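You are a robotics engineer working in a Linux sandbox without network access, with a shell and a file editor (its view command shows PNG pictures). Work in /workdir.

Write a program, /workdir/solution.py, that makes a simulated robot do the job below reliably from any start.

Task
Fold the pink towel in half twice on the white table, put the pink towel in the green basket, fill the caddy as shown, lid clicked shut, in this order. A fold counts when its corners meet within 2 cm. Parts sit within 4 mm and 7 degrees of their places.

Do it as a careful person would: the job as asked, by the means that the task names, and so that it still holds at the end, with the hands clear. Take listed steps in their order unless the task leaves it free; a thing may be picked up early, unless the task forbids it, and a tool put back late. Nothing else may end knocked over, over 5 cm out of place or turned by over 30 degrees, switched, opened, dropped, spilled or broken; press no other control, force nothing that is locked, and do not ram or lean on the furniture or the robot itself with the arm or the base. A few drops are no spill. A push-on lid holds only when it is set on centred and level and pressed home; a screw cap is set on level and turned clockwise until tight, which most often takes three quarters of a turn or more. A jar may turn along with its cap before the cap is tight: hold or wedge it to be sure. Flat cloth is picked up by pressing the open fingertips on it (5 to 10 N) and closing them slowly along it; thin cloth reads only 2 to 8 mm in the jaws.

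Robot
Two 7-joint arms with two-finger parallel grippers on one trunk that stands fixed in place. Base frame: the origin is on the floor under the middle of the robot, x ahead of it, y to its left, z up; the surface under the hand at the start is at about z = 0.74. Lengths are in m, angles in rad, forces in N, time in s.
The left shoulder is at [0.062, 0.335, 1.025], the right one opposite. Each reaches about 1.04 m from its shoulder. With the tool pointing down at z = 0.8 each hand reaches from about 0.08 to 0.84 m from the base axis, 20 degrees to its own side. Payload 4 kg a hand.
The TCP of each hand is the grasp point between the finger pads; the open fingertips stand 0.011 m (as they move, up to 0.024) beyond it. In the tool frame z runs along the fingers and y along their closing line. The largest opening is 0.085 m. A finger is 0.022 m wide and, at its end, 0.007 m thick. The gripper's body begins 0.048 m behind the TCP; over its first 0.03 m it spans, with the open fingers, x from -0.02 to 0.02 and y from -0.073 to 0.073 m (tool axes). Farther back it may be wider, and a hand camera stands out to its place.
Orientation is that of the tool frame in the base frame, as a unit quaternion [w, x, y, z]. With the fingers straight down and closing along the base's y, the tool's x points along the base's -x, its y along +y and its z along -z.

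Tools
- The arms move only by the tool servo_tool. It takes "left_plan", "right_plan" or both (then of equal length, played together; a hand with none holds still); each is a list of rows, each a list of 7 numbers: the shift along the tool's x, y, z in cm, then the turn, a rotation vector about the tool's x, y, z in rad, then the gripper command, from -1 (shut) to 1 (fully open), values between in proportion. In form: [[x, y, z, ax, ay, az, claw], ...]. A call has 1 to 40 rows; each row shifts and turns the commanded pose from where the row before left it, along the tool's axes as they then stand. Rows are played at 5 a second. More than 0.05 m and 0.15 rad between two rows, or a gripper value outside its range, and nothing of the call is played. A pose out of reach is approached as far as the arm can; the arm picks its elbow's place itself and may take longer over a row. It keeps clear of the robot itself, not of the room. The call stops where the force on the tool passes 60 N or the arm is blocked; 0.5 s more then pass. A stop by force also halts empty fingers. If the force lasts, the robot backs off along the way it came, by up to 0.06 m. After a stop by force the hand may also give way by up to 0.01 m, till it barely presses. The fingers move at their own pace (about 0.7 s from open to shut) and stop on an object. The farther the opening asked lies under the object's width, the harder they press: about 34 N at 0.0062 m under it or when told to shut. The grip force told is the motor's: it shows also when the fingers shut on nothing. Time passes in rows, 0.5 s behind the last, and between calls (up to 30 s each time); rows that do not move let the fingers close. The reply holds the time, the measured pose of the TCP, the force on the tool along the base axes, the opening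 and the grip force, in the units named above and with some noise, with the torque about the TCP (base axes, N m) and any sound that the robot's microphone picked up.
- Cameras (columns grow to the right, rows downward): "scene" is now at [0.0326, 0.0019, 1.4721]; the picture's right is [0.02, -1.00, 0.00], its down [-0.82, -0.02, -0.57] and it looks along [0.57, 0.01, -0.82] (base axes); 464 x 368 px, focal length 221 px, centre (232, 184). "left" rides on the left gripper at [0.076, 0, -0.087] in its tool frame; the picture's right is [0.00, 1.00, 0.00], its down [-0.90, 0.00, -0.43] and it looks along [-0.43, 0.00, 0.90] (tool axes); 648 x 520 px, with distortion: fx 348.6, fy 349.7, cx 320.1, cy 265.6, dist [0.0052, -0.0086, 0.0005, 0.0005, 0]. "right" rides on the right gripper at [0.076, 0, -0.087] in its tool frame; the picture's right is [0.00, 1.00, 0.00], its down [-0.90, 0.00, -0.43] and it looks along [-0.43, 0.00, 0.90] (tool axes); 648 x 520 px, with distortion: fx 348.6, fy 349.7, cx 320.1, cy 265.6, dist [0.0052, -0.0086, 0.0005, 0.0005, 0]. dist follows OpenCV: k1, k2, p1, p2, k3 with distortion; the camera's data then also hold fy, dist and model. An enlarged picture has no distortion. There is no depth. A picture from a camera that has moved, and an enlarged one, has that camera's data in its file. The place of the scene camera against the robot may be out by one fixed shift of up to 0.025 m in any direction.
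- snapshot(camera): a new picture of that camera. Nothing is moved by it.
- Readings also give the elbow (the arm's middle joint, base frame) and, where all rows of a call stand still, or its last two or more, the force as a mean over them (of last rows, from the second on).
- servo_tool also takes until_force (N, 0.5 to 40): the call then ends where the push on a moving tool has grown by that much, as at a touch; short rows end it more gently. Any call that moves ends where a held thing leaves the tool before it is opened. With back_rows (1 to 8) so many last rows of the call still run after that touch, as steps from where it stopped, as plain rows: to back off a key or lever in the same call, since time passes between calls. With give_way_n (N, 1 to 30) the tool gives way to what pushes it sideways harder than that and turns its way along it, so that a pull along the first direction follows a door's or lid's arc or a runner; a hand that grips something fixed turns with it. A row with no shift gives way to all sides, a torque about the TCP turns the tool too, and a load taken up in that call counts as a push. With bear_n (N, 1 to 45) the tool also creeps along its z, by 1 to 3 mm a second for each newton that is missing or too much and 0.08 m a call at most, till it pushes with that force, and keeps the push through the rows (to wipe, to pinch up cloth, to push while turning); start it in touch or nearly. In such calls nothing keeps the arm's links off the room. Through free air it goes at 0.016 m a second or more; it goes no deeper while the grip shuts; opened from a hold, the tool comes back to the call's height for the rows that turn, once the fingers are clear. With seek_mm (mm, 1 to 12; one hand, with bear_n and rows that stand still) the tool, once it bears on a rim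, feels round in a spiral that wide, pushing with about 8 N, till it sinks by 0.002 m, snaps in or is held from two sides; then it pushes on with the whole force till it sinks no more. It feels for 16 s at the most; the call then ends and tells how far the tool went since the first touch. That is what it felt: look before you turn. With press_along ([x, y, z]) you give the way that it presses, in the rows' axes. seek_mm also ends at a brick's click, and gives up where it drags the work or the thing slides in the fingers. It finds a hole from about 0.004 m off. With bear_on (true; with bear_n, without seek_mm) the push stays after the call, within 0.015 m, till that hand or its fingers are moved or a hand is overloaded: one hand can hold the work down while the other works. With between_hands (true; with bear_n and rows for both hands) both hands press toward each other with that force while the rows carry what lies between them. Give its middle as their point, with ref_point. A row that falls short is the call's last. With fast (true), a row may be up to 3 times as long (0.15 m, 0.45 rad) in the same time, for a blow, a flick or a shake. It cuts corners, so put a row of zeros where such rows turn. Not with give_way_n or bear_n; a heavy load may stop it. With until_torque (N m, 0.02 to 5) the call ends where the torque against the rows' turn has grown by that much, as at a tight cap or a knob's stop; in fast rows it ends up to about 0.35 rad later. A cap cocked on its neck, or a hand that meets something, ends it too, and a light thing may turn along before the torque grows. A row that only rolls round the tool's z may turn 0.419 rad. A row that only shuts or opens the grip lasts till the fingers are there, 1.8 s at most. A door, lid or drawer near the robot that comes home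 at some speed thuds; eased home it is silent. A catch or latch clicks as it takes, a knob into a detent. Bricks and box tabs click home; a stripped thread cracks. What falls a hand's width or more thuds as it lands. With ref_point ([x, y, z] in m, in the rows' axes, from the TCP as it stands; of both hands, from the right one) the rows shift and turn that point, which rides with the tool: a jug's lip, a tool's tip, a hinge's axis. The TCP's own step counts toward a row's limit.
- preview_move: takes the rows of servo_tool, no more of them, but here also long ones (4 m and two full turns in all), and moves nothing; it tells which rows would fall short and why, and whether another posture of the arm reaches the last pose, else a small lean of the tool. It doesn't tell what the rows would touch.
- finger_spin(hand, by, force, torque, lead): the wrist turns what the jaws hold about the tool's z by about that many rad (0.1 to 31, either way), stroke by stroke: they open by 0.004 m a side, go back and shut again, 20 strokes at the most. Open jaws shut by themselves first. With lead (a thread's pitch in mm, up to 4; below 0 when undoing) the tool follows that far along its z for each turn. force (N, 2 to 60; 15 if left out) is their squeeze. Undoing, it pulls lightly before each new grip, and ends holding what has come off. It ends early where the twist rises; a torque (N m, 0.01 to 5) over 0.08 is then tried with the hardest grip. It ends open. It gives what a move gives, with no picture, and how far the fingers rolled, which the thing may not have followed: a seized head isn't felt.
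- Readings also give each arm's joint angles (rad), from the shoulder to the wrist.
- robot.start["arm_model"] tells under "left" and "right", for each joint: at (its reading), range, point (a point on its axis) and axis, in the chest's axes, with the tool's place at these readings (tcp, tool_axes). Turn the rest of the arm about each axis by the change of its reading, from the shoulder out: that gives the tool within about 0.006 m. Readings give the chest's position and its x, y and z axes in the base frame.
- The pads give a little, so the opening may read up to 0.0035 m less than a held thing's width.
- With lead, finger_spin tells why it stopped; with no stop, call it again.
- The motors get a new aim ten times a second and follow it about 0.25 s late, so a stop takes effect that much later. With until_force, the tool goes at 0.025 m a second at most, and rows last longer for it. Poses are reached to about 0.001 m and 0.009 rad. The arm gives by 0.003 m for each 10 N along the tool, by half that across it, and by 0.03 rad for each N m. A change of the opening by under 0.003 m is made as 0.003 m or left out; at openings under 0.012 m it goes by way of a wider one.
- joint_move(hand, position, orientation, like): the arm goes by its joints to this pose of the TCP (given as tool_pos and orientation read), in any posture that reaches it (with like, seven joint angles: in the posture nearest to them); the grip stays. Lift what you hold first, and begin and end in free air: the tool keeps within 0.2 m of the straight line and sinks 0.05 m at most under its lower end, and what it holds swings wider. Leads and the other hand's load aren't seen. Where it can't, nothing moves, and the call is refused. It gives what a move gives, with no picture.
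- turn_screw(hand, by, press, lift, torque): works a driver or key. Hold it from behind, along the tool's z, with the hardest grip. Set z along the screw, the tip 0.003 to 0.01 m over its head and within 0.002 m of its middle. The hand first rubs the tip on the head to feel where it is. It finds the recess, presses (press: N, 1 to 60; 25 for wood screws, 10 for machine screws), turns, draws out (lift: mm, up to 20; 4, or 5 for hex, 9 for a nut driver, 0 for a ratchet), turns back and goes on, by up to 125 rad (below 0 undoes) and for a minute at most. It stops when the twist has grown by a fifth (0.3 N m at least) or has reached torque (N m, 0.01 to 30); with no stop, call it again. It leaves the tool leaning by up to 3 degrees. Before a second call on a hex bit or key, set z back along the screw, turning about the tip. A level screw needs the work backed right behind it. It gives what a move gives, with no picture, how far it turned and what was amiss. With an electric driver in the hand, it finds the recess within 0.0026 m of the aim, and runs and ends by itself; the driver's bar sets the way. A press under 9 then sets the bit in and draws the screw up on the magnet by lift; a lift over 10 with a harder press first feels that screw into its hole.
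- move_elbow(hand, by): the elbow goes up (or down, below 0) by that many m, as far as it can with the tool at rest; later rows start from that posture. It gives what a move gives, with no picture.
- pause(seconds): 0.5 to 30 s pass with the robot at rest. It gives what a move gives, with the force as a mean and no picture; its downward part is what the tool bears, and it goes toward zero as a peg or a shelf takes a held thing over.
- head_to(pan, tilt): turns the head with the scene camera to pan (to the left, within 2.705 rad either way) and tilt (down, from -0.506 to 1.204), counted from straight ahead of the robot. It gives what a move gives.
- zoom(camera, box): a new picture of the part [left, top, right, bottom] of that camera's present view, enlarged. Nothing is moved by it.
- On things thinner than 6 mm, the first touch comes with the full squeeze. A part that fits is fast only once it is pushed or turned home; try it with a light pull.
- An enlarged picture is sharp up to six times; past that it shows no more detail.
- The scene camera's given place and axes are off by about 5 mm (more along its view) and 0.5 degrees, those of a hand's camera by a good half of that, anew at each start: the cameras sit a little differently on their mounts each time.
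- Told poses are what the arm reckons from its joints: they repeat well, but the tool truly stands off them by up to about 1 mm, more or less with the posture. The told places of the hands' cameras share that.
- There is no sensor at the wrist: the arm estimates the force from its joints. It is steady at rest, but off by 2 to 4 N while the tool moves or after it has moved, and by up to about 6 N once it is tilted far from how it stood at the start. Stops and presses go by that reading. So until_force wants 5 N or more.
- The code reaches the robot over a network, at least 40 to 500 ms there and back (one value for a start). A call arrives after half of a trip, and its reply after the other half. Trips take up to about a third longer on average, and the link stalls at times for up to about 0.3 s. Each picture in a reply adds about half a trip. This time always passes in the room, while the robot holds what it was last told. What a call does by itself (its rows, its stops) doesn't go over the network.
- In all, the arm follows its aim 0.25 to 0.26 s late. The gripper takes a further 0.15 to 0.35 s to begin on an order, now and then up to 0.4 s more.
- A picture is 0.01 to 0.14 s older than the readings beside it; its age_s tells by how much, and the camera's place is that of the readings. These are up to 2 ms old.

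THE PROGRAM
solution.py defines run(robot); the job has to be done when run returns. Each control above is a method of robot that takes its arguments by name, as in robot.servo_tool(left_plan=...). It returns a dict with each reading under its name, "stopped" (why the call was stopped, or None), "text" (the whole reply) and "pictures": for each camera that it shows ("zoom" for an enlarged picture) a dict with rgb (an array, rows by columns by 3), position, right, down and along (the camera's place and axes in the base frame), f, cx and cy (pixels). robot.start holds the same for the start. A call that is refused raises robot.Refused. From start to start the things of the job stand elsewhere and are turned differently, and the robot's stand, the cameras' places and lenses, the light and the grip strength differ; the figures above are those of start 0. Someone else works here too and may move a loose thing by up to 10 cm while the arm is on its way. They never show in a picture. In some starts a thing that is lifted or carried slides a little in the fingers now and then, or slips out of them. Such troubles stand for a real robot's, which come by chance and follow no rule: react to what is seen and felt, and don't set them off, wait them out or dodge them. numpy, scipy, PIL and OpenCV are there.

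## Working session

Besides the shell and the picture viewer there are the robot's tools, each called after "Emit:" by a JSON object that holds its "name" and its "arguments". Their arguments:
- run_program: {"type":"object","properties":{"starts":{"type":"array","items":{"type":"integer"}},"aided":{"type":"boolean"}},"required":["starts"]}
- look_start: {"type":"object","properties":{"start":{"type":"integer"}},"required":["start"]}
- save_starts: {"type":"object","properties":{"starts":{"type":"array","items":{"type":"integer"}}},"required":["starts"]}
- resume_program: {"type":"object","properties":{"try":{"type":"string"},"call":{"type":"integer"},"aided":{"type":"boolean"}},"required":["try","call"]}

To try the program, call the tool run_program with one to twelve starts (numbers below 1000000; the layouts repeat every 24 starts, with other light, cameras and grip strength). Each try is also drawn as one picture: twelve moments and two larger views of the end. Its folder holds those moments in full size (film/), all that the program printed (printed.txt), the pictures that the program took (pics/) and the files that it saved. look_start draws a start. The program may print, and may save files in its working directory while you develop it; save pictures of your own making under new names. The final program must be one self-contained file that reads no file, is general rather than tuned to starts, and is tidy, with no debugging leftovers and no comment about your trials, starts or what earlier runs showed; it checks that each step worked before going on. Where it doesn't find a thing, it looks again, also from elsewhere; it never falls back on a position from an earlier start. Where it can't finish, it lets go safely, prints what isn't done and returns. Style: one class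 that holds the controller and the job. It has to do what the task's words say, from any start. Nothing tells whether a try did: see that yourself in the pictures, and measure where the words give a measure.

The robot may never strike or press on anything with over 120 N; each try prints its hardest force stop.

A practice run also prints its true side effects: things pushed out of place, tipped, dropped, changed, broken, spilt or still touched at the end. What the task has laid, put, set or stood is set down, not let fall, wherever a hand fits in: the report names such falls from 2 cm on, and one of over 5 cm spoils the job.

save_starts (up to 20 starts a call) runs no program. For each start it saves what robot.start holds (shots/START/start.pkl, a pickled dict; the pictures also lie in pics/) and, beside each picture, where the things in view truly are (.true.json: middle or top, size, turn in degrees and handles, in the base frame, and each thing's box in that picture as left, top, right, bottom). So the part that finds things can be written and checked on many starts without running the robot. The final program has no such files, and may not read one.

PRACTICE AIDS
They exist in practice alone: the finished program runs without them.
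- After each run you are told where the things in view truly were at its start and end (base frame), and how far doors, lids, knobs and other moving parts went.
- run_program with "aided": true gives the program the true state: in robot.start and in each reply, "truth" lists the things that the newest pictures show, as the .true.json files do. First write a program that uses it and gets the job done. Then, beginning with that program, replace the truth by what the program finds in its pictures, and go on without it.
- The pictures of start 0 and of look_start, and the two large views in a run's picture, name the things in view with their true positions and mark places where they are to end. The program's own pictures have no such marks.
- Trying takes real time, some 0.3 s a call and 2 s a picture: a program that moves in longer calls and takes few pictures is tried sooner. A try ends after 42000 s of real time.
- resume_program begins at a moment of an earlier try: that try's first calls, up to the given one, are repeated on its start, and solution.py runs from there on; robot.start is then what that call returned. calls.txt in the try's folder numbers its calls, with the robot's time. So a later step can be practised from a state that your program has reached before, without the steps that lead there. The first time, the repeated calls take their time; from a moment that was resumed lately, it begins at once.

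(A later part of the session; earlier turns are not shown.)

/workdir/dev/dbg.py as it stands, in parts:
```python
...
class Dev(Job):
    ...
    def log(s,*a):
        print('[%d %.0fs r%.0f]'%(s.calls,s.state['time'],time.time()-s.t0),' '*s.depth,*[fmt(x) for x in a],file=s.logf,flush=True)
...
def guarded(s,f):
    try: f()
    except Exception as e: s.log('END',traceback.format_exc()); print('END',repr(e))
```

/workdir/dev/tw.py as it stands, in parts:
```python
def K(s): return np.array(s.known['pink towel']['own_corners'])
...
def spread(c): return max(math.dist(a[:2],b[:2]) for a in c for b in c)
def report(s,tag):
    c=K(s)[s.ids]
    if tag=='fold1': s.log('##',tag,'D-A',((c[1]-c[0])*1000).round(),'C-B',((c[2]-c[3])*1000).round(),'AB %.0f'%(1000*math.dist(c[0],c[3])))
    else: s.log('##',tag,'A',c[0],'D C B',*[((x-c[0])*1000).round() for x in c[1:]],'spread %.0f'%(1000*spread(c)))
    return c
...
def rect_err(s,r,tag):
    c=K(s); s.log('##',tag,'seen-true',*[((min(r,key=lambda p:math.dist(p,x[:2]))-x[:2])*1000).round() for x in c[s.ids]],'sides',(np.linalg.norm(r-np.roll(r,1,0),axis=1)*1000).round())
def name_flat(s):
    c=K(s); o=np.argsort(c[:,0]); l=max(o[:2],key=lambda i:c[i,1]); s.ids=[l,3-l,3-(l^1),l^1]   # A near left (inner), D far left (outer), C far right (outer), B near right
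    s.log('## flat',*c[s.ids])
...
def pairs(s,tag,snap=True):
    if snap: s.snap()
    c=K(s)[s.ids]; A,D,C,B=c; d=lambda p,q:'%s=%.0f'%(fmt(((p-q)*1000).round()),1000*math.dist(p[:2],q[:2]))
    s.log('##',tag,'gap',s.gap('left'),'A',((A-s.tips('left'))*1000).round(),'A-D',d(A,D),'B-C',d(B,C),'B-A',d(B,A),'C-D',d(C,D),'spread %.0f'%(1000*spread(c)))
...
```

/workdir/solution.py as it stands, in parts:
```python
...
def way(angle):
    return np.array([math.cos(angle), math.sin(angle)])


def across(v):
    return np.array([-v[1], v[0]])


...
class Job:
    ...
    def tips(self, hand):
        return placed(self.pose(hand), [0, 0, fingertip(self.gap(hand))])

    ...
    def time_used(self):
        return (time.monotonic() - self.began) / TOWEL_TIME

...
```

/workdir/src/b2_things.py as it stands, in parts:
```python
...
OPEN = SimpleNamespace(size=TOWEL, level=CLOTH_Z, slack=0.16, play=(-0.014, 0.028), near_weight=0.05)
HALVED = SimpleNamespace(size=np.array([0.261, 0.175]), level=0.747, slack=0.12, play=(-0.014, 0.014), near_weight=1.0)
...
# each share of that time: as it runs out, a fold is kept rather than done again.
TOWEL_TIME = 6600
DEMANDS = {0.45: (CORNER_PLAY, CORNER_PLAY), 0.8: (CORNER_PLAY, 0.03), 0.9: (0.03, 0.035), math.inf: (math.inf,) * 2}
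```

```bash
cd /workdir && cat src/c_motion.py src/d_look.py
```

```text
def columns(points):
    """Points, thinned out, with those that lie under them."""
    points = np.unique(np.round(points / 0.002), axis=0) * 0.002
    points = points[np.append(np.diff(points[:, :2], axis=0).any(1), True)]
    return np.vstack([points - drop * UP for drop in np.arange(0, points[:, 2].max() - TABLE_Z, 0.015)])


def room(place, axes, opening, points):
    """How far the gripper in a pose, with its camera and wrist, is from points."""
    x, y, z = ((points - place) @ axes).T
    inner, tip = opening / 2, fingertip(opening)
    tiers = [(-0.0115, 0.0115, inner + 0.0145, tip), (-0.014, 0.014, inner + 0.03, tip - 0.04),
             (-0.02, 0.02, inner + 0.04, -0.048), (-0.04, 0.1, 0.04, -0.07), (-0.07, 0.09, 0.05, -0.12)]
    return min(np.maximum.reduce([back - x, x - front, np.abs(y) - side, z - end]).min()
               for back, front, side, end in tiers)


class Job:
    """The controller of both arms and the job that they do. A step that didn't work raises RuntimeError."""

    def __init__(self, robot):
        self.robot = robot
        self.state = dict(robot.start)
        self.began = time.monotonic()
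        self.opening = {hand: FULL_OPENING for hand in HANDS}
        self.shoulder = {hand: np.array([0.06, 0.33 * SIDE[hand], self.state["chest position"][2]]) for hand in HANDS}
        self.mount = {hand: np.zeros(6) for hand in HANDS}
        self.scene = self.view = prepared(robot.start["pictures"]["scene"])
        self.scene_shift, self.scene_errors = np.zeros(2), []
        self.basket = self.tray = self.caddy = self.lane = self.caddy_spot = self.stack = None
        self.loose, self.filled, self.heard = {}, [], ""
        self.facing = {hand: 0.0 for hand in HANDS}
        self.bite = {hand: 0.0 for hand in HANDS}

    # ------------------------------------------------------------------ motion

    def call(self, name, **arguments):
        reply = getattr(self.robot, name)(**arguments)
        self.state.update(reply)
        self.heard += str(reply.get("heard", ""))
        return reply

    def pose(self, hand):
        w, x, y, z = self.state[hand + "_orientation"]
        return np.array(self.state[hand + "_tool_pos"]), Rotation.from_quat([x, y, z, w]).as_matrix()

    def gap(self, hand):
        return self.state[hand + "_opening"]

    def tips(self, hand):
        return placed(self.pose(hand), [0, 0, fingertip(self.gap(hand))])

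    def wrist(self, hand, place, axes):
        """Where the wrist lies from the shoulder in a pose."""
        return place - WRIST_TO_TCP * axes[:, 2] - self.shoulder[hand]

    def posture(self, hand, place, axes):
        """The joint angles that come nearest to a pose with the elbow up, and how far it is out of reach."""
        wrist = self.wrist(hand, place, axes)
        span, outward = np.linalg.norm(wrist), unit(wrist[:2])
        bend = math.acos(np.clip((span ** 2 - UPPER_ARM ** 2 - FOREARM ** 2) / (2 * UPPER_ARM * FOREARM), -1, 1))
        lift = math.acos(wrist[2] / span) - math.atan2(FOREARM * math.sin(bend), UPPER_ARM + FOREARM * math.cos(bend))
        forearm = at(outward * math.sin(lift + bend), math.cos(lift + bend))
        yaw, lean = yaw_and_lean(axes)
        angles = [-SIDE[hand] * heading(wrist), lift, 0.0, bend, 0.0, math.pi - lift - bend - lean @ outward,
                  -SIDE[hand] * wrap(yaw - heading(wrist))]
        return angles, max(span - WRIST_SPAN[1], WRIST_SPAN[0] - span,
                           0.2 * (math.acos(forearm @ axes[:, 2]) - WRIST_BEND))

    def roll(self, hand, place, axes):
        """How far the last joint is from the middle of its range in a pose."""
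        return -SIDE[hand] * self.posture(hand, place, axes)[0][6]

    def reaching(self, hand, tips, yaw, lean=(0.0, 0.0), opening=0.0, along=None):
        """A waypoint with the fingertips at a place, leant no more than the arm needs to get there."""
        along = unit((tips - self.shoulder[hand])[:2]) if along is None else along
        options = []
        for extra in sorted(np.arange(-0.8, 0.81, 0.025), key=abs):
            axes = tool_axes(yaw, lean + extra * along)
            place = tips - fingertip(opening) * axes[:, 2]
            options.append((self.posture(hand, place, axes)[1], (place, axes, opening)))
            if options[-1][0] <= 0:
                break
        return min(options, key=lambda option: option[0])[1]

    def leg(self, hand, start, goal, roll):
        """Poses between two poses, as a function of 0..1, turning the way that the wrist allows.

        The lean turns along with the yaw where that changes it less, so that a held thing stays level.
        """
        (yaw0, lean0), (yaw1, lean1) = yaw_and_lean(start[1]), yaw_and_lean(goal[1])
        swing = wrap(yaw1 - yaw0)
        end_roll = roll + swing + wrap(self.roll(hand, *goal) - self.roll(hand, *start) - swing)
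        if abs(end_roll) > math.pi and abs(swing) > 0.5:
            swing -= math.copysign(2 * math.pi, end_roll)
            end_roll = wrap(end_roll)
        riding, change = min(((angle, lean1 @ turn([0, 0, angle])[:2, :2] - lean0) for angle in (0.0, swing)),
                             key=lambda option: np.linalg.norm(option[1]))

        def between(s):
            lean = turn([0, 0, s * riding])[:2, :2] @ (lean0 + s * change)
            return start[0] + s * (goal[0] - start[0]), tool_axes(yaw0 + s * swing, lean)

        return between, math.hypot(swing, np.linalg.norm(change)), end_roll

    def rows(self, paths, step):
        """Each hand's servo rows through its waypoints, the waypoint that each row is bound for, and the last places."""
        plans, bound = {hand: [] for hand in paths}, []
        now = {hand: (*self.pose(hand), self.opening[hand]) for hand in paths}
        roll = {hand: -SIDE[hand] * self.state[hand + "_joint angles"][6] for hand in paths}
        for number, waypoints in enumerate(zip(*paths.values())):
            legs, count = {}, 1
            for hand, waypoint in zip(paths, waypoints):
                goal = [old if new is None else new for old, new in zip(now[hand], waypoint)]
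                between, angle, roll[hand] = self.leg(hand, now[hand][:2], goal[:2], roll[hand])
                count = max(count, math.ceil(np.linalg.norm(goal[0] - now[hand][0]) / step), math.ceil(angle / 0.14))
                legs[hand] = between, now[hand][2], goal[2]
                now[hand] = goal
            bound += [number] * count
            for hand, (between, first, last) in legs.items():
                for i in range(count):
                    (place, axes), (next_place, next_axes) = between(i / count), between((i + 1) / count)
                    plans[hand].append([*(100 * axes.T @ (next_place - place)), *turn_vector(axes.T @ next_axes),
                                        claw(first + (last - first) * (i + 1) / count)])
        return plans, bound, {hand: goal[0] for hand, goal in now.items()}

    def follow(self, paths, step=0.04, rest=0, resumes=6, **options):
        """Leads the hands through their waypoints (place, axes, opening; None keeps a value); tells of a stop.

        A stop for a thing that left the tool doesn't count while the fingers still have something between them.
        """
        plans, bound, ends = self.rows(paths, step)
        for plan in plans.values():
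            plan += [[0.0] * 6 + plan[-1][6:]] * rest
        for first in range(0, len(bound) + rest, 40):
            part = {hand: np.array(plan[first:first + 40]).tolist() for hand, plan in plans.items()}
            reply = self.call("servo_tool", **{hand + "_plan": plan for hand, plan in part.items()}, **options)
            row = re.search(r"row (\d+)", reply["stopped"] or "")
            row = max(int(row[1]) - 1, 0) if row else -1
            for hand, plan in part.items():
                self.opening[hand] = (plan[min(row, len(plan) - 1)][6] + 1) / 2 * FULL_OPENING
            if reply["stopped"] or "out of reach" in reply["text"]:
                break
        if resumes and "left the tool" in (reply["stopped"] or "") and min(map(self.gap, paths)) > HELD_GAP:
            number = bound[min(first + max(row, 0), len(bound) - 1)]
            return self.follow({hand: path[number:] for hand, path in paths.items()}, step, rest, resumes - 1, **options)
        short = any(np.linalg.norm(self.pose(hand)[0] - ends[hand]) > 0.025 for hand in paths)
        if "left" in paths:
            self.tuck_elbow("left")
        return reply["stopped"] or ("a hand fell short" if short else None)

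    def tuck_elbow(self, hand):
        """Brings an elbow that has wandered outward back up."""
        wrist = self.wrist(hand, *self.pose(hand))
        elbow = np.array(self.state[hand + "_elbow"]) - self.shoulder[hand]
        if SIDE[hand] * elbow[:2] @ across(unit(wrist[:2])) > 0.04 and SIDE[hand] * elbow[1] > 0.01:
            self.call("move_elbow", hand=hand, by=0.05)

    def move(self, hand, place=None, axes=None, opening=None, **options):
        return self.follow({hand: [(place, axes, opening)]}, **options)

    def shift(self, hand, by, **options):
        return self.move(hand, self.pose(hand)[0] + by, **options)

    def rise(self, *hands):
        """Takes the hands straight up to the height at which they travel."""
        if any(self.tips(hand)[2] < TRAVEL_Z - 0.02 for hand in hands):
            self.follow({hand: [self.reaching(hand, at(self.tips(hand), max(self.tips(hand)[2], TRAVEL_Z)),
                                              *yaw_and_lean(self.pose(hand)[1]), self.opening[hand])]
                         for hand in hands}, step=0.048)

    def swing(self, hand, place, axes, opening=None):
        """Takes an empty hand up and by its joints over a pose, which also puts its elbow up."""
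        self.rise(hand)
        tips = place + fingertip(self.opening[hand]) * axes[:, 2]
        place, axes, _ = self.reaching(hand, at(tips, max(tips[2], TRAVEL_Z)), *yaw_and_lean(axes), self.opening[hand])
        x, y, z, w = Rotation.from_matrix(axes).as_quat()
        try:
            self.call("joint_move", hand=hand, position=place.tolist(), orientation=[float(v) for v in (w, x, y, z)],
                      like=[float(v) for v in self.posture(hand, place, axes)[0]])
        except self.robot.Refused:
            self.move(hand, place, axes)
        if opening is not None and abs(opening - self.opening[hand]) > 0.001:
            self.move(hand, opening=opening)

    def park(self, *hands):
        """Takes empty hands out of the scene camera's view of the table's middle."""
        self.rise(*hands)
        for hand in hands:
            aside = -0.33 if hand == "right" else 0.3 if self.basket is None else np.clip(self.basket[0][1], 0.25, 0.5)
            if np.linalg.norm(self.pose(hand)[0] - [0.38, aside, 1.08]) > 0.02:
                self.swing(hand, np.array([0.38, aside, 1.08]), tool_axes(0))

    # ------------------------------------------------------------------ looking

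    def picture(self, hand):
        """A new picture of a hand's camera, in which the fingers count as hiding."""
        picture = prepared(remounted(self.call("snapshot", camera=hand)["pictures"][hand], self.mount[hand]))
        return hidden(picture, [placed(self.pose(hand), body) for body in fingers(self.gap(hand))], 5)

    def look(self, hand, target, distance, yaw, pitch=0.25):
        """A picture of a place from above, which shows it just over the fingers."""
        axes = tool_axes(yaw, pitch * way(yaw))
        tips = target - axes @ (CAMERA_PLACE + distance * np.array([-0.3, 0, 0.954]) - [0, 0, fingertip(FULL_OPENING)])
        place, axes, opening = self.reaching(hand, tips, yaw, pitch * way(yaw), FULL_OPENING)
        self.swing(hand, place, axes, opening)
        if np.linalg.norm(place - self.pose(hand)[0]) > 0.01:
            self.move(hand, place, axes)
        return self.picture(hand)

    def turn_head(self, target):
        sight = at(target, TABLE_Z) - self.scene["position"]
        self.call("head_to", pan=heading(sight), tilt=min(math.atan2(-sight[2], np.linalg.norm(sight[:2])), 1.2))
        self.scene = prepared(self.call("snapshot", camera="scene")["pictures"]["scene"])

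    def enlarged(self, camera, picture, target, half):
        """An enlarged picture of what lies round a place in a camera's present view."""
        size = np.array(picture["open"].shape[::-1])
        reach = size * min(picture["f"] * half / np.linalg.norm(target - picture["position"]) / size[1], 0.5)
        centre = np.clip(project(picture, [target])[0], reach, size - reach)
        zoom = self.call("zoom", camera=camera, box=[*map(float, centre - reach), *map(float, centre + reach)])
        return prepared(zoom["pictures"]["zoom"])

    def overview(self, middle, half):
        """An enlarged picture of the scene camera round a place on the table."""
        picture = self.enlarged("scene", self.scene, at(middle - self.scene_shift, TABLE_Z), half)
        return {**picture, "position": picture["position"] + at(self.scene_shift, 0)}

    def sight(self, colour, middle, half, least):
        """About where the largest patch of a colour lies; the head turns further till it sees one, then a hand looks."""
        for aside in (0.0, 0.3, -0.3, None):
            if aside is None:
                picture = self.look("left" if middle[1] > 0.1 else "right", at(middle, TABLE_Z), 0.5, 0.0)
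            else:
                self.turn_head(middle + [0, aside])
                picture = self.overview(middle, max(half))
            found = patches(picture, colour, middle, half, TABLE_Z + 0.02, 0.003)
            if found and area(found[0][0]) > least:
                return bounding_box(found[0][0])[0]
        raise RuntimeError(f"nothing {colour} is to be seen on the table")

    def find_basket(self, near):
        """Notes the middle, size and yaw of the basket's rim; gives the picture that shows it."""
        for yaw in (0.0, -0.7, 0.7, 0.0):
            picture = self.look("left", at(near, RIM_Z), 0.4, yaw)
            found = patches(picture, "green", near, 0.3, RIM_Z, 0.002)
            if found:
                near, size, _ = self.basket = bounding_box(found[0][0])
                if size.min() > 0.19 and found[0][1].mean() > 0.8:
                    return picture
        raise RuntimeError("the green basket is not to be found")

    def find_parts(self, keys, near, half):
        """Notes where parts stand near a place, looking from more sides while one is missing."""
        pictures, missing = [], list(keys)
        for yaws in ((0.0, 1.2), (-1.2,), (0.6,)):
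            pictures += [self.look("right", at(near, TRAY_Z + 0.03), 0.4, yaw) for yaw in yaws]
            for key in list(missing):
                pose, belief = find_part(PARTS[key], pictures, near, half)
                if belief > 0.25:
                    self.loose[key] = (pose[0], self.tray[1]) if self.tray and PARTS[key].nestle else pose
                    missing.remove(key)
            if not missing:
                break
        return missing

    def survey(self):
        """Finds the basket, the tray and the parts, and the lane between them in which the towel is folded."""
        self.park(*HANDS)
        near = self.sight("green", np.array([0.5, 0.25]), (0.3, 0.6), 0.01)
        dish = self.sight("blue", near - [0.04, 0.6], (0.15, 0.4), 0.0012)
        self.find_basket(near)
        if "dish" in self.find_parts(PARTS, dish + [0.095, -0.02], (0.17, 0.24)):
            raise RuntimeError("the soap dish is not to be found")
        yaw = wrap(heading(self.loose["dish"][1][:, 0]) + math.pi / 2, math.pi) - math.pi / 2
        self.tray = standing(placed(standing(self.loose["dish"][0], 0, yaw), at(-DISH_ON_TRAY, 0)), TABLE_Z, yaw)
        self.mark_lane()
        self.caddy_spot = np.array([max(self.lane.front + 0.07, 0.41), self.tray[0][1] - 0.34])
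        self.turn_head(self.lane.middle)

    def mark_lane(self):
        middle, size, yaw = self.basket
        rim = placed(standing(middle, 0, yaw), block((-size[0] / 2, size[0] / 2), [-size[1] / 2], [0]))
        edge = placed(self.tray, block([-TRAY[0] / 2], (-TRAY[1] / 2, TRAY[1] / 6), [0]))
        left, right = rim[:, 1].min(), edge[:, 1].max()
        front = max(middle[0] - size[0] / 2, 0.29)
        self.lane = SimpleNamespace(left=left, right=right, front=front,
                                    middle=np.array([front + 0.15, max(left - 0.2, (left + right) / 2 - 0.012)]))
```

```bash
cd /workdir && cp -r src tmp/src_ctx23 && cat > dev/h15.py <<'EOF'
def run(robot):
    s=Dev(robot); s.log('layout',s.layout); s.cycle=0
    rect,check,glance=s.rectangle,s.check_corners,s.glance
    def rect2(middle,shape):
        r=None
        try: r=rect(middle,shape)
        finally:
            if shape is OPEN:
                name_flat(s); s.cycle+=1; s.log('## parity',s.ids[0],'cycle',s.cycle,'used %.2f'%s.time_used())
            elif shape is HALVED: report(s,'fold1')
            else: pairs(s,'fold2',False)
        rect_err(s,r,'rect'); return r
    def glance2(hand,corner,side):
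        p=glance(hand,corner,side); u=across(way(side))
        pickle.dump((corner.tip,corner.inward,side,s.ids),open('my/%03d_corner.pk'%s.calls,'wb'))
        s.log('## glance %.2f true width %.1f'%(side,1000*np.ptp(K(s)[:,:2]@u)),hand,s.tips(hand)); return p
    def check2(c,stage):
        try: return check(c,stage)
        finally:
            if stage: pairs(s,'basket',False)
            s.log('## stage %d measured %.1f true %.1f used %.2f'%(stage,1000*getattr(s.stack,'spread',-1),1000*spread(K(s)),s.time_used()))
    def timed(f,limit):
        def g(*a,**k):
            if time.time()-s.t0>limit: raise SystemError('enough')
            return f(*a,**k)
        return g
    s.rectangle=rect2; s.check_corners=check2; s.glance=glance2
    s.call=timed(s.call,8100)
    guarded(s,s.work)
EOF
sed -i 's/^TOWEL_TIME = 6600/TOWEL_TIME = 5600/' src/b2_things.py; dev/build.sh dev/tw.py dev/h15.py && grep -n "TOWEL_TIME =" solution.py; cat src/f_parts.py
```

```text
252:TOWEL_TIME = 5600
    # ------------------------------------------------------------------ taking and moving things

    def ground(self, key, xy):
        """The height at which a thing's foot stands at a place."""
        if key in PARTS and self.caddy is not None and math.dist(seated(PARTS[key], self.caddy)[0][:2], xy[:2]) < 0.02:
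            return TABLE_Z + PARTS[key].seat
        on_tray = key != "caddy" and np.all(np.abs(placed(inverse(self.tray), at(xy, 0))[:2]) < TRAY / 2)
        return TRAY_Z if on_tray else TABLE_Z

    def surroundings(self, key):
        """Points on every thing but one, by thing."""
        poses = {**self.loose, **{other: seated(PARTS[other], self.caddy) for other in self.filled}}
        return {other: placed(pose, skin(THINGS[other])) for other, pose in poses.items()
                if THINGS[other].name != THINGS[key].name}

    def seen(self, key, pictures, half):
        """A thing's pose near where it was last seen, or None if the pictures don't bear one out."""
        part, near = THINGS[key], self.loose[key][0]
        if key == "caddy":
            pose, share, count = find_caddy(pictures[-1:], near, half)
            return pose if share > 0.45 and count > 70 else None
        if part.nestle and self.ground(key, near) == TABLE_Z + part.seat:
            return self.leaning(key, pictures)
        pose, belief = find_part(part, pictures, near, half, self.ground(key, near))
        if belief < 0.25:
            return None
        yaw, sway = heading((self.tray if part.nestle else pose)[1][:, 0]), 0.015 * (key == "comb")
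        return part_fit(part, pictures, standing(pose[0], self.ground(key, pose[0]), yaw),
                        (0.003, 0.003, 0, sway, sway, 0.1 * (part.sweep > 0 and not part.nestle)), reaches=(6, 4, 3, 3))[0]

    def leaning(self, key, pictures):
        """The pose of the comb or the toothbrush, which may lean in its hole, or None if it isn't there."""
        part, goal = PARTS[key], seated(PARTS[key], self.caddy)
        rim = goal[0] + (part.rim - part.seat) * UP, goal[1]
        fits = [part_fit(part, pictures, composed(goal, (at([0, 0.03 * lean], 0), turn([lean, 0, 0]))),
                         (0.002, 0.002, 0, 0.06, 0.06 * (key == "brush"), 0), pivot=rim, reaches=(12, 8, 5, 3))
                for lean in (0.0, -0.06, 0.06, 0.12)]
        pose, _, share, _ = max(fits, key=lambda fit: fit[3])
        return pose if share > 0.15 else None

    def best_grip(self, key):
        """How the fingers have most room round a thing: their turn against it, their waypoint, the nearest neighbour."""
        thing, pose = THINGS[key], self.loose[key]
        others = {other: columns(points) for other, points in self.surroundings(key).items()
                  if np.linalg.norm((points - pose[0])[:, :2], axis=1).min() < 0.14}
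        flat, options = thing.turns == 2 or key == "comb", []
        pitches = (-0.4, -0.2) if key in LYING else (0, 0.2, -0.2, 0.4, -0.4) if flat else (0,)
        for angle, offset, slack, pitch in itertools.product(
                thing.facing + np.linspace(0, 2 * math.pi, thing.turns or 16, endpoint=False),
                (0, 0.012, -0.012) if flat else (0,), (0.024, 0.012), pitches):
            yaw, tips = heading(pose[1][:, 0]) + angle, placed(pose, [offset, 0, thing.grip])
            lifted = self.reaching("right", tips + 0.06 * UP, yaw, pitch * way(yaw), thing.width, way(yaw))[:2]
            tilt, roll = np.linalg.norm(lifted[1][:2, 2]), abs(self.roll("right", *lifted))
            grip = (tips + 0.011 * tilt * UP - fingertip(thing.width) * lifted[1][:, 2], lifted[1],
                    min(thing.width + slack, FULL_OPENING))
            space, neighbour = min([(0.01, "")] + [(room(*grip, points), other) for other, points in others.items()])
            cost = (0.3 * abs(offset) - 0.2 * slack - space + 0.025 * abs(tilt + pitches[0]) + 0.0003 * roll
                    + max(self.posture("right", *lifted)[1], 0) + 0.2 * max(roll - WRIST_ROLL, 0))
            options.append(SimpleNamespace(cost=cost, angle=angle, grip=grip, space=space, neighbour=neighbour))
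        return min(options, key=lambda option: option.cost)

    def locate(self, key):
        """Looks at a thing from the side on which the fingers will close, and from further sides if need be."""
        pose = self.loose[key]
        outward = heading(pose[0] - self.shoulder["right"])
        yaw = outward + wrap(heading(self.best_grip(key).grip[1][:, 1]) - outward, math.pi)
        for distance, angle, half in ((0.3, yaw, 0.13), (0.4, outward, 0.22), (0.4, outward + 1.2, 0.3)):
            picture = self.look("right", pose[0] + 0.5 * THINGS[key].grip * UP, distance, angle,
                                -0.2 * (key == "tube"))
            found = self.seen(key, [picture], half)
            if found is not None:
                self.loose[key] = found
                return [picture]
        raise RuntimeError(f"the {THINGS[key].name} does not stand where it can be seen")

    def close_in(self, key, aside):
        """Brings the open fingers down round a thing; gives its turn against them, or None if it isn't between them."""
        pictures = self.locate(key)
        plan = self.best_grip(key)
        if plan.space < 0.002 and plan.neighbour in ("mug", "tube") and plan.neighbour in self.loose:
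            self.set_aside(plan.neighbour)
            return None
        place, axes, opening = plan.grip
        over = max(skin(THINGS[key])[:, 2].max() - THINGS[key].grip + 0.035, 0.07) * UP
        self.swing("right", place + over, axes, opening)
        self.follow({"right": [self.within_reach(place + over, axes)]}, step=0.03)
        pictures.append(self.picture("right"))
        found = self.seen(key, pictures, 0.015)
        if found is None or math.dist(found[0][:2], self.loose[key][0][:2]) > 0.015:
            return None
        if THINGS[key].turns == 0:
            found = (found[0], self.loose[key][1])
        self.loose[key] = found
        plan = self.best_grip(key)
        place, axes, opening = plan.grip
        place = place + aside * axes[:, 1]
        self.follow({"right": [self.within_reach(place + over, axes, opening), (place + over - 0.025 * UP, axes, None)]})
        self.move("right", place, step=0.005, until_force=8)
        down = self.pose("right")[0][2] - place[2] < 0.007
        if down and (key in LYING or self.still_there(key, self.loose[key], pictures[-1])):
            return plan.angle
        self.shift("right", over, step=0.02)
        return None

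    def still_there(self, key, pose, before):
        """Whether a new picture shows a thing in its pose about as plainly as an earlier one did."""
        picture = self.picture("right")
        if key == "caddy":
            found, share, _ = caddy_fit([picture], pose)
            return share > 0.3 and math.dist(found[0], pose[0]) < 0.008
        others = [placed(seated(PARTS[other], self.caddy), piece) for other in self.filled if PARTS[other].nestle
                  for piece in PARTS[other].pieces]
        poses = [(pose[0] + aside * self.pose("right")[1][:, 1], pose[1]) for aside in (-0.002, 0.0, 0.002)]
        now, then = (max(likeness(THINGS[key], [view], near) for near in poses)
                     for view in (hidden(picture, others), hidden(before, others)))
        return now > min(0.2, 0.5 * then - 0.1)

    def pick(self, key):
        """Takes a thing in the right hand and lifts it; gives its pose in the tool frame."""
        thing = THINGS[key]
        for aside in (0.0, 0.0, 0.004, -0.004):
            angle = self.close_in(key, aside)
            if angle is not None:
                break
        else:
            raise RuntimeError(f"the fingers do not get round the {thing.name}")
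        jaws, upward = self.pose("right")[1][:, 1], self.loose[key][1][:, 2]
        if abs(upward @ jaws) > 0.03:
            self.shift("right", -(upward @ jaws) * (thing.grip - 0.025) * jaws, step=0.004)
        self.move("right", opening=0.0, rest=1)
        gripped_at = self.pose("right")
        place, axes = composed(inverse(gripped_at), self.loose[key])
        pitch = math.atan2(-axes[0, 2], -axes[2, 2])
        square = turn([0, pitch, 0]) @ tool_axes(0) @ turn([0, 0, -(thing.facing if key in PARTS else angle)])
        held = (place + thing.grip * axes[:, 2]) * [1, 0, 1] - thing.grip * square[:, 2], square
        if abs(self.gap("right") - thing.width) < 0.006:
            self.shift("right", 0.06 * composed(gripped_at, held)[1][:, 2], step=0.015)
        if self.gap("right") < 0.4 * thing.width or self.pose("right")[0][2] < gripped_at[0][2] + 0.04:
            self.release(key)
            raise RuntimeError(f"the {thing.name} did not stay between the fingers")
        self.loose[key] = composed(gripped_at, held)
        return held

    def within_reach(self, place, axes, opening=None):
        """A waypoint of the right hand, leant a little if the arm doesn't reach it as it is."""
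        opening = self.opening["right"] if opening is None else opening
        return self.reaching("right", place + fingertip(opening) * axes[:, 2], *yaw_and_lean(axes), opening)

    def bring(self, key, held, pose, **options):
        """Takes the held thing to a pose, or till it touches, and checks that it is still in the hand."""
        self.follow({"right": [self.within_reach(*composed(pose, inverse(held)))]}, **options)
        if self.gap("right") < 0.4 * THINGS[key].width:
            self.loose[key] = standing(composed(self.pose("right"), held)[0], TABLE_Z, heading(pose[1][:, 0]))
            raise RuntimeError(f"the {THINGS[key].name} slipped")

    def convey(self, key, held, goal):
        """Carries the held thing over all that stands on the way, to above a goal."""
        start = composed(self.pose("right"), held)
        points = np.vstack([start[0], goal[0], *self.surroundings(key).values()])
        line = np.linspace(start[0], goal[0], 20)
        near = np.linalg.norm(points[:, None, :2] - line[:, :2], axis=2).min(1) < 0.1 + 0.08 * (key == "caddy")
        height = points[near, 2].max() + 0.025
        inward = 0.08 * (key == "caddy") * unit((self.shoulder["right"] - start[0]) * [1, 0, 0])
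        self.bring(key, held, (at(start[0] + inward, height), start[1]), step=0.03)
        self.bring(key, held, (at(goal[0], height), goal[1]))

    def release(self, key):
        self.move("right", opening=min(max(THINGS[key].width, self.gap("right")) + 0.016, FULL_OPENING), rest=1)
        self.shift("right", 0.07 * UP, step=0.02)

    def set_down(self, key, held, goal):
        self.convey(key, held, goal)
        self.bring(key, held, (goal[0] + 0.05 * UP, goal[1]))
        self.bring(key, held, (goal[0] - 0.005 * UP, goal[1]), step=0.004, until_force=7 + 3 * (key == "caddy"))
        self.release(key)
        self.loose[key] = goal

    def with_retries(self, key, step):
        """Picks a thing up and does a step with it; where that fails, the thing goes back and is picked up anew."""
        for _ in range(6):
            origin = None
            try:
                held = self.pick(key)
                origin = self.loose[key]
                return step(held)
            except RuntimeError as setback:
                print("Trying again:", setback)
                if origin is not None and self.holds("right"):
                    self.set_down(key, held, origin)
                self.hands_free()
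                if "lying " + key in LYING:
                    self.stand_up(key, "lying " + key)
        raise RuntimeError(f"the {THINGS[key].name} is not in its place")

    def stand_up(self, key, lying):
        """As long as a part is seen to have fallen over, takes it by its flanks and stands it on the free table."""
        spot = self.caddy_spot + [0.15, 0.08] if self.caddy is None else self.in_lane(0.2, -0.05)
        goal = standing(spot, TABLE_Z, heading(spot - self.shoulder["right"][:2]) + math.pi / 2)
        basket = placed(standing(self.basket[0], TABLE_Z, self.basket[2]), block((-0.12, 0.12), (-0.135, 0.135), (0, 0.04)))
        for _ in range(3):
            near = self.loose[key][0]
            pictures = [hidden(self.look("right", near, 0.4, yaw), [basket]) for yaw in (0.0, -1.2)]
            pose, belief = find_part(THINGS[lying], pictures, near, 0.22, self.ground(lying, near))
            if belief < 0.65:
                return
            self.loose[lying] = self.loose[key] = pose
            try:
                self.set_down(key, composed(self.pick(lying), THINGS[lying].upright), goal)
            except RuntimeError as setback:
                print("Trying again:", setback)
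                self.hands_free()
            del self.loose[lying]

    def set_aside(self, key):
        """Stands a part on the free table behind the caddy's place."""
        spots = [self.caddy_spot + [0.15, aside] for aside in (0.08, -0.02)]
        others = np.vstack(list(self.surroundings(key).values()) or [[0, 0, 0]])[:, :2]
        spot = max(spots, key=lambda xy: min(np.linalg.norm(others - xy, axis=1).min(), 0.09))
        self.with_retries(key, lambda held: self.set_down(key, held, standing(spot, TABLE_Z, -math.pi / 2)))

    def clear_lane(self):
        """Makes room for the towel: parts that stand in the lane go aside, and the basket back by a little."""
        for key in ("mug", "tube"):
            if key in self.loose and self.loose[key][0][1] > self.lane.middle[1] + self.nearer()[1] - 0.27:
                self.set_aside(key)
        self.park("right")
        lack = TOWEL[1] + sum(LANE_MARGINS) + 0.035 - (self.lane.left - self.lane.right)
        return self.slide_basket(min(lack, 0.095)) if lack > 0.005 else 0.0

    def slide_basket(self, by):
        """Pushes the basket to the left or the right, with both fingers against its inner wall; gives how far it went."""
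        middle, size, yaw = self.basket
        side = across(way(yaw)) * np.sign(by)
        wall = middle + side * (size[1] / 2 - 0.018)
        start, end = (self.reaching("left", at(place, RIM_Z - 0.012), yaw - math.pi / 2, 0.35 * side * (by > 0),
                                    FULL_OPENING)
                      for place in (wall - 0.012 * side, wall + [0, by]))
        self.swing("left", *start)
        self.move("left", start[0] + 0.04 * UP, start[1])
        if self.move("left", *start, step=0.005, until_force=8) is None:
            self.move("left", *end, step=0.005, until_force=15)
        self.shift("left", at(-0.006 * side, 0.06), step=0.02)
        self.find_basket(middle + [0, by])
        self.mark_lane()
        return self.basket[0][1] - middle[1]

    def move_caddy(self):
        """Takes the caddy from behind the towel to the free end of the table, where it is filled."""
        self.loose["caddy"] = standing(self.in_lane(0.22, -0.03), TABLE_Z, 0.0)
        goal = standing(self.caddy_spot, TABLE_Z, -math.pi / 2)
        self.with_retries("caddy", lambda held: self.set_down("caddy", held, goal))
        self.park("right")

    # ------------------------------------------------------------------ filling the caddy

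    def measure_caddy(self):
        """Finds the caddy exactly, and how the right camera sits on its mount, from three sides."""
        self.locate("caddy")
        pose = self.loose["caddy"]
        pictures = [self.look("right", pose[0] + CADDY[2] * UP, 0.25, yaw, 0.3) for yaw in (math.pi / 2, 0, -math.pi / 2)]
        pose, mount, share, _ = fitted(pictures, caddy_matches, (at(pose[0], TABLE_Z), pose[1]),
                                       (0.005, 0.005, 0, 0, 0, 0.05), mount_doubt=(0.003,) * 3 + (0.005,) * 3)
        if share < 0.5:
            raise RuntimeError("the caddy's edges are not clear")
        self.caddy = self.loose["caddy"] = pose
        self.mount["right"] += mount

    def watch_caddy(self, picture, play):
        """Notes where the caddy is now, if it has moved by more than play; it looks all over the picture if need be."""
        pose, share, count = caddy_fit([picture], self.caddy, self.filled)
        if share < 0.5:
            pose, share, count = max((pose, share, count), find_caddy([picture], self.caddy[0], 0.12, self.filled),
                                     key=lambda candidate: candidate[1] * candidate[2])
        if share > 0.35 and count >= 20 and math.dist(pose[0][:2], self.caddy[0][:2]) > play:
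            self.caddy = self.loose["caddy"] = (at(pose[0], TABLE_Z), pose[1])

    def in_hand(self, key, held):
        """The held part's pose in the tool frame as a new picture shows it, which also shows the caddy.

        A tall part counts as sliding only along the fingers, since the camera sees it too nearly end-on to tell more.
        """
        part, picture, tool = PARTS[key], self.picture("right"), self.pose("right")
        before = [placed(seated(PARTS[other], self.caddy), piece) for other in self.filled for piece in PARTS[other].pieces
                  if (PARTS[other].place - part.place) @ way(part.facing) > 0.02]
        tall = part.grip > 0.05
        fits = [part_fit(part, [hidden(picture, before)], composed(tool, held),
                         (play, 0.0005, 0.004, 0.003, 0.006 * tall, 0.01), pivot=tool, reaches=(14, 8, 5, 3, 3))
                for play in ((0.0,) if tall else (0.0, 0.005))]
        pose, _, share, _ = fits[-1] if fits[-1][2] > fits[0][2] + 0.15 else fits[0]
        self.watch_caddy(hidden(picture, [placed(pose, piece) for piece in part.pieces], 6), 0.0035 * (key == "brush"))
        return composed(inverse(tool), pose) if share > 0.3 else held, picture

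    def over_place(self, key, height, ahead=0.0, nestle=None):
        """The pose of a part over its place in the caddy; ahead counts towards the camera."""
        part, (aside, lean) = PARTS[key], nestle or (0.0, 0.0)
        return composed(self.caddy, (at(part.place + ahead * way(part.facing) + [0, aside], height), turn([lean, 0, 0])))

    def insert(self, key, held):
        """Sets the held part into its place; where it meets the rim, it is lifted and tried a little further on."""
        part = PARTS[key]
        self.convey(key, held, self.over_place(key, 0.07))
        for height in (0.05, 0.016):
            held = self.in_hand(key, held)[0]
            self.bring(key, held, self.over_place(key, max(composed(self.pose("right"), held)[0][2] - TABLE_Z - 0.02, 0)))
            self.bring(key, held, self.over_place(key, part.rim + height), step=0.005 + 0.02 * (height > 0.02))
        for ahead in (0.0, 0.0, 0.002, -0.002, 0.004, -0.004, 0.006, -0.006):
            held = self.in_hand(key, held)[0]
            self.bring(key, held, self.over_place(key, part.rim + 0.01, ahead), step=0.004)
            if part.nestle:
                self.bring(key, held, self.over_place(key, part.seat + 0.012, ahead), step=0.002, until_force=7)
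            if not part.nestle or composed(self.pose("right"), held)[0][2] < TABLE_Z + part.seat + 0.016:
                if part.nestle:
                    self.bring(key, held, self.over_place(key, part.seat + 0.011, ahead, part.nestle), step=0.002)
                self.bring(key, held, self.over_place(key, part.seat - 0.008, ahead, part.nestle), step=0.002, until_force=7)
                held, picture = self.in_hand(key, held)
                if composed(self.pose("right"), held)[0][2] < TABLE_Z + (part.rim + part.seat) / 2:
                    self.release(key)
                    return picture
            self.bring(key, held, self.over_place(key, part.rim + 0.016, ahead), step=0.005)
        raise RuntimeError(f"the {part.name} does not go in")

    def press_lid(self):
        """Presses the lid home with the fingertips, till it clicks."""
        self.move("right", opening=0.02)
        place, axes, _ = self.reaching("right", self.over_place("lid", PARTS["lid"].seat + 0.029)[0],
                                       heading(self.caddy[1][:, 0]), opening=0.02)
        self.move("right", place, axes, step=0.02)
        self.move("right", place - 0.025 * UP, step=0.001, until_force=40)
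        if "snap" not in self.heard:
            self.move("right", place - 0.022 * UP, step=0.001)
        self.move("right", place + 0.06 * UP, step=0.02)
        self.move("right", place + 0.06 * UP)
        if "snap" not in self.heard:
            raise RuntimeError("the lid did not click")

    def stands_straight(self, key):
        """Whether the comb or the toothbrush leans so little that its middle is in its place; notes it as loose if not."""
        pose = self.leaning(key, [self.look("right", placed(self.caddy, [0.02, -0.02, 0.05]), 0.33, 0.0)])
        if pose is not None and np.linalg.norm(pose[1][:2, 2]) < MOST_LEAN[key]:
            return True
        self.loose[key] = pose or seated(PARTS[key], self.caddy)
        return False

    def check_seat(self, key, before):
        """Checks that a part that was let go has stayed in its place, and measures those that have play there."""
        part = PARTS[key]
        goal = self.loose[key] = seated(part, self.caddy)
        if not (self.stands_straight(key) if part.nestle else self.still_there(key, goal, before)):
            raise RuntimeError(f"the {part.name} does not sit in its place")
        if part.cover == 1:
            pose, _, share, _ = part_fit(part, [self.picture("right")], goal, (0.004, 0.004, 0, 0, 0, 0.1 * part.turns))
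            if share > 0.5 and (math.dist(pose[0], goal[0]) > 0.0037 or pose[1][:, 0] @ goal[1][:, 0] < math.cos(0.11)):
                self.loose[key] = pose
                raise RuntimeError(f"the {part.name} sits askew")

    def fill(self, key):
        def step(held):
            self.heard = ""
            self.check_seat(key, self.insert(key, held))
            if key == "lid":
                self.press_lid()

        if key not in self.loose and self.find_parts([key], self.tray[0][:2], 0.3):
            raise RuntimeError(f"the {PARTS[key].name} is not to be found")
        self.with_retries(key, step)
        del self.loose[key]
        self.filled.append(key)

    def straighten(self):
        """Sets the comb and the toothbrush in anew as long as one of them has been jolted by the other's going in."""
        for key in ("comb", "brush") * 2:
            if self.stands_straight(key):
                return
            self.filled.remove(key)
            self.fill(key)
        raise RuntimeError("the comb and the toothbrush do not both stay straight")
```

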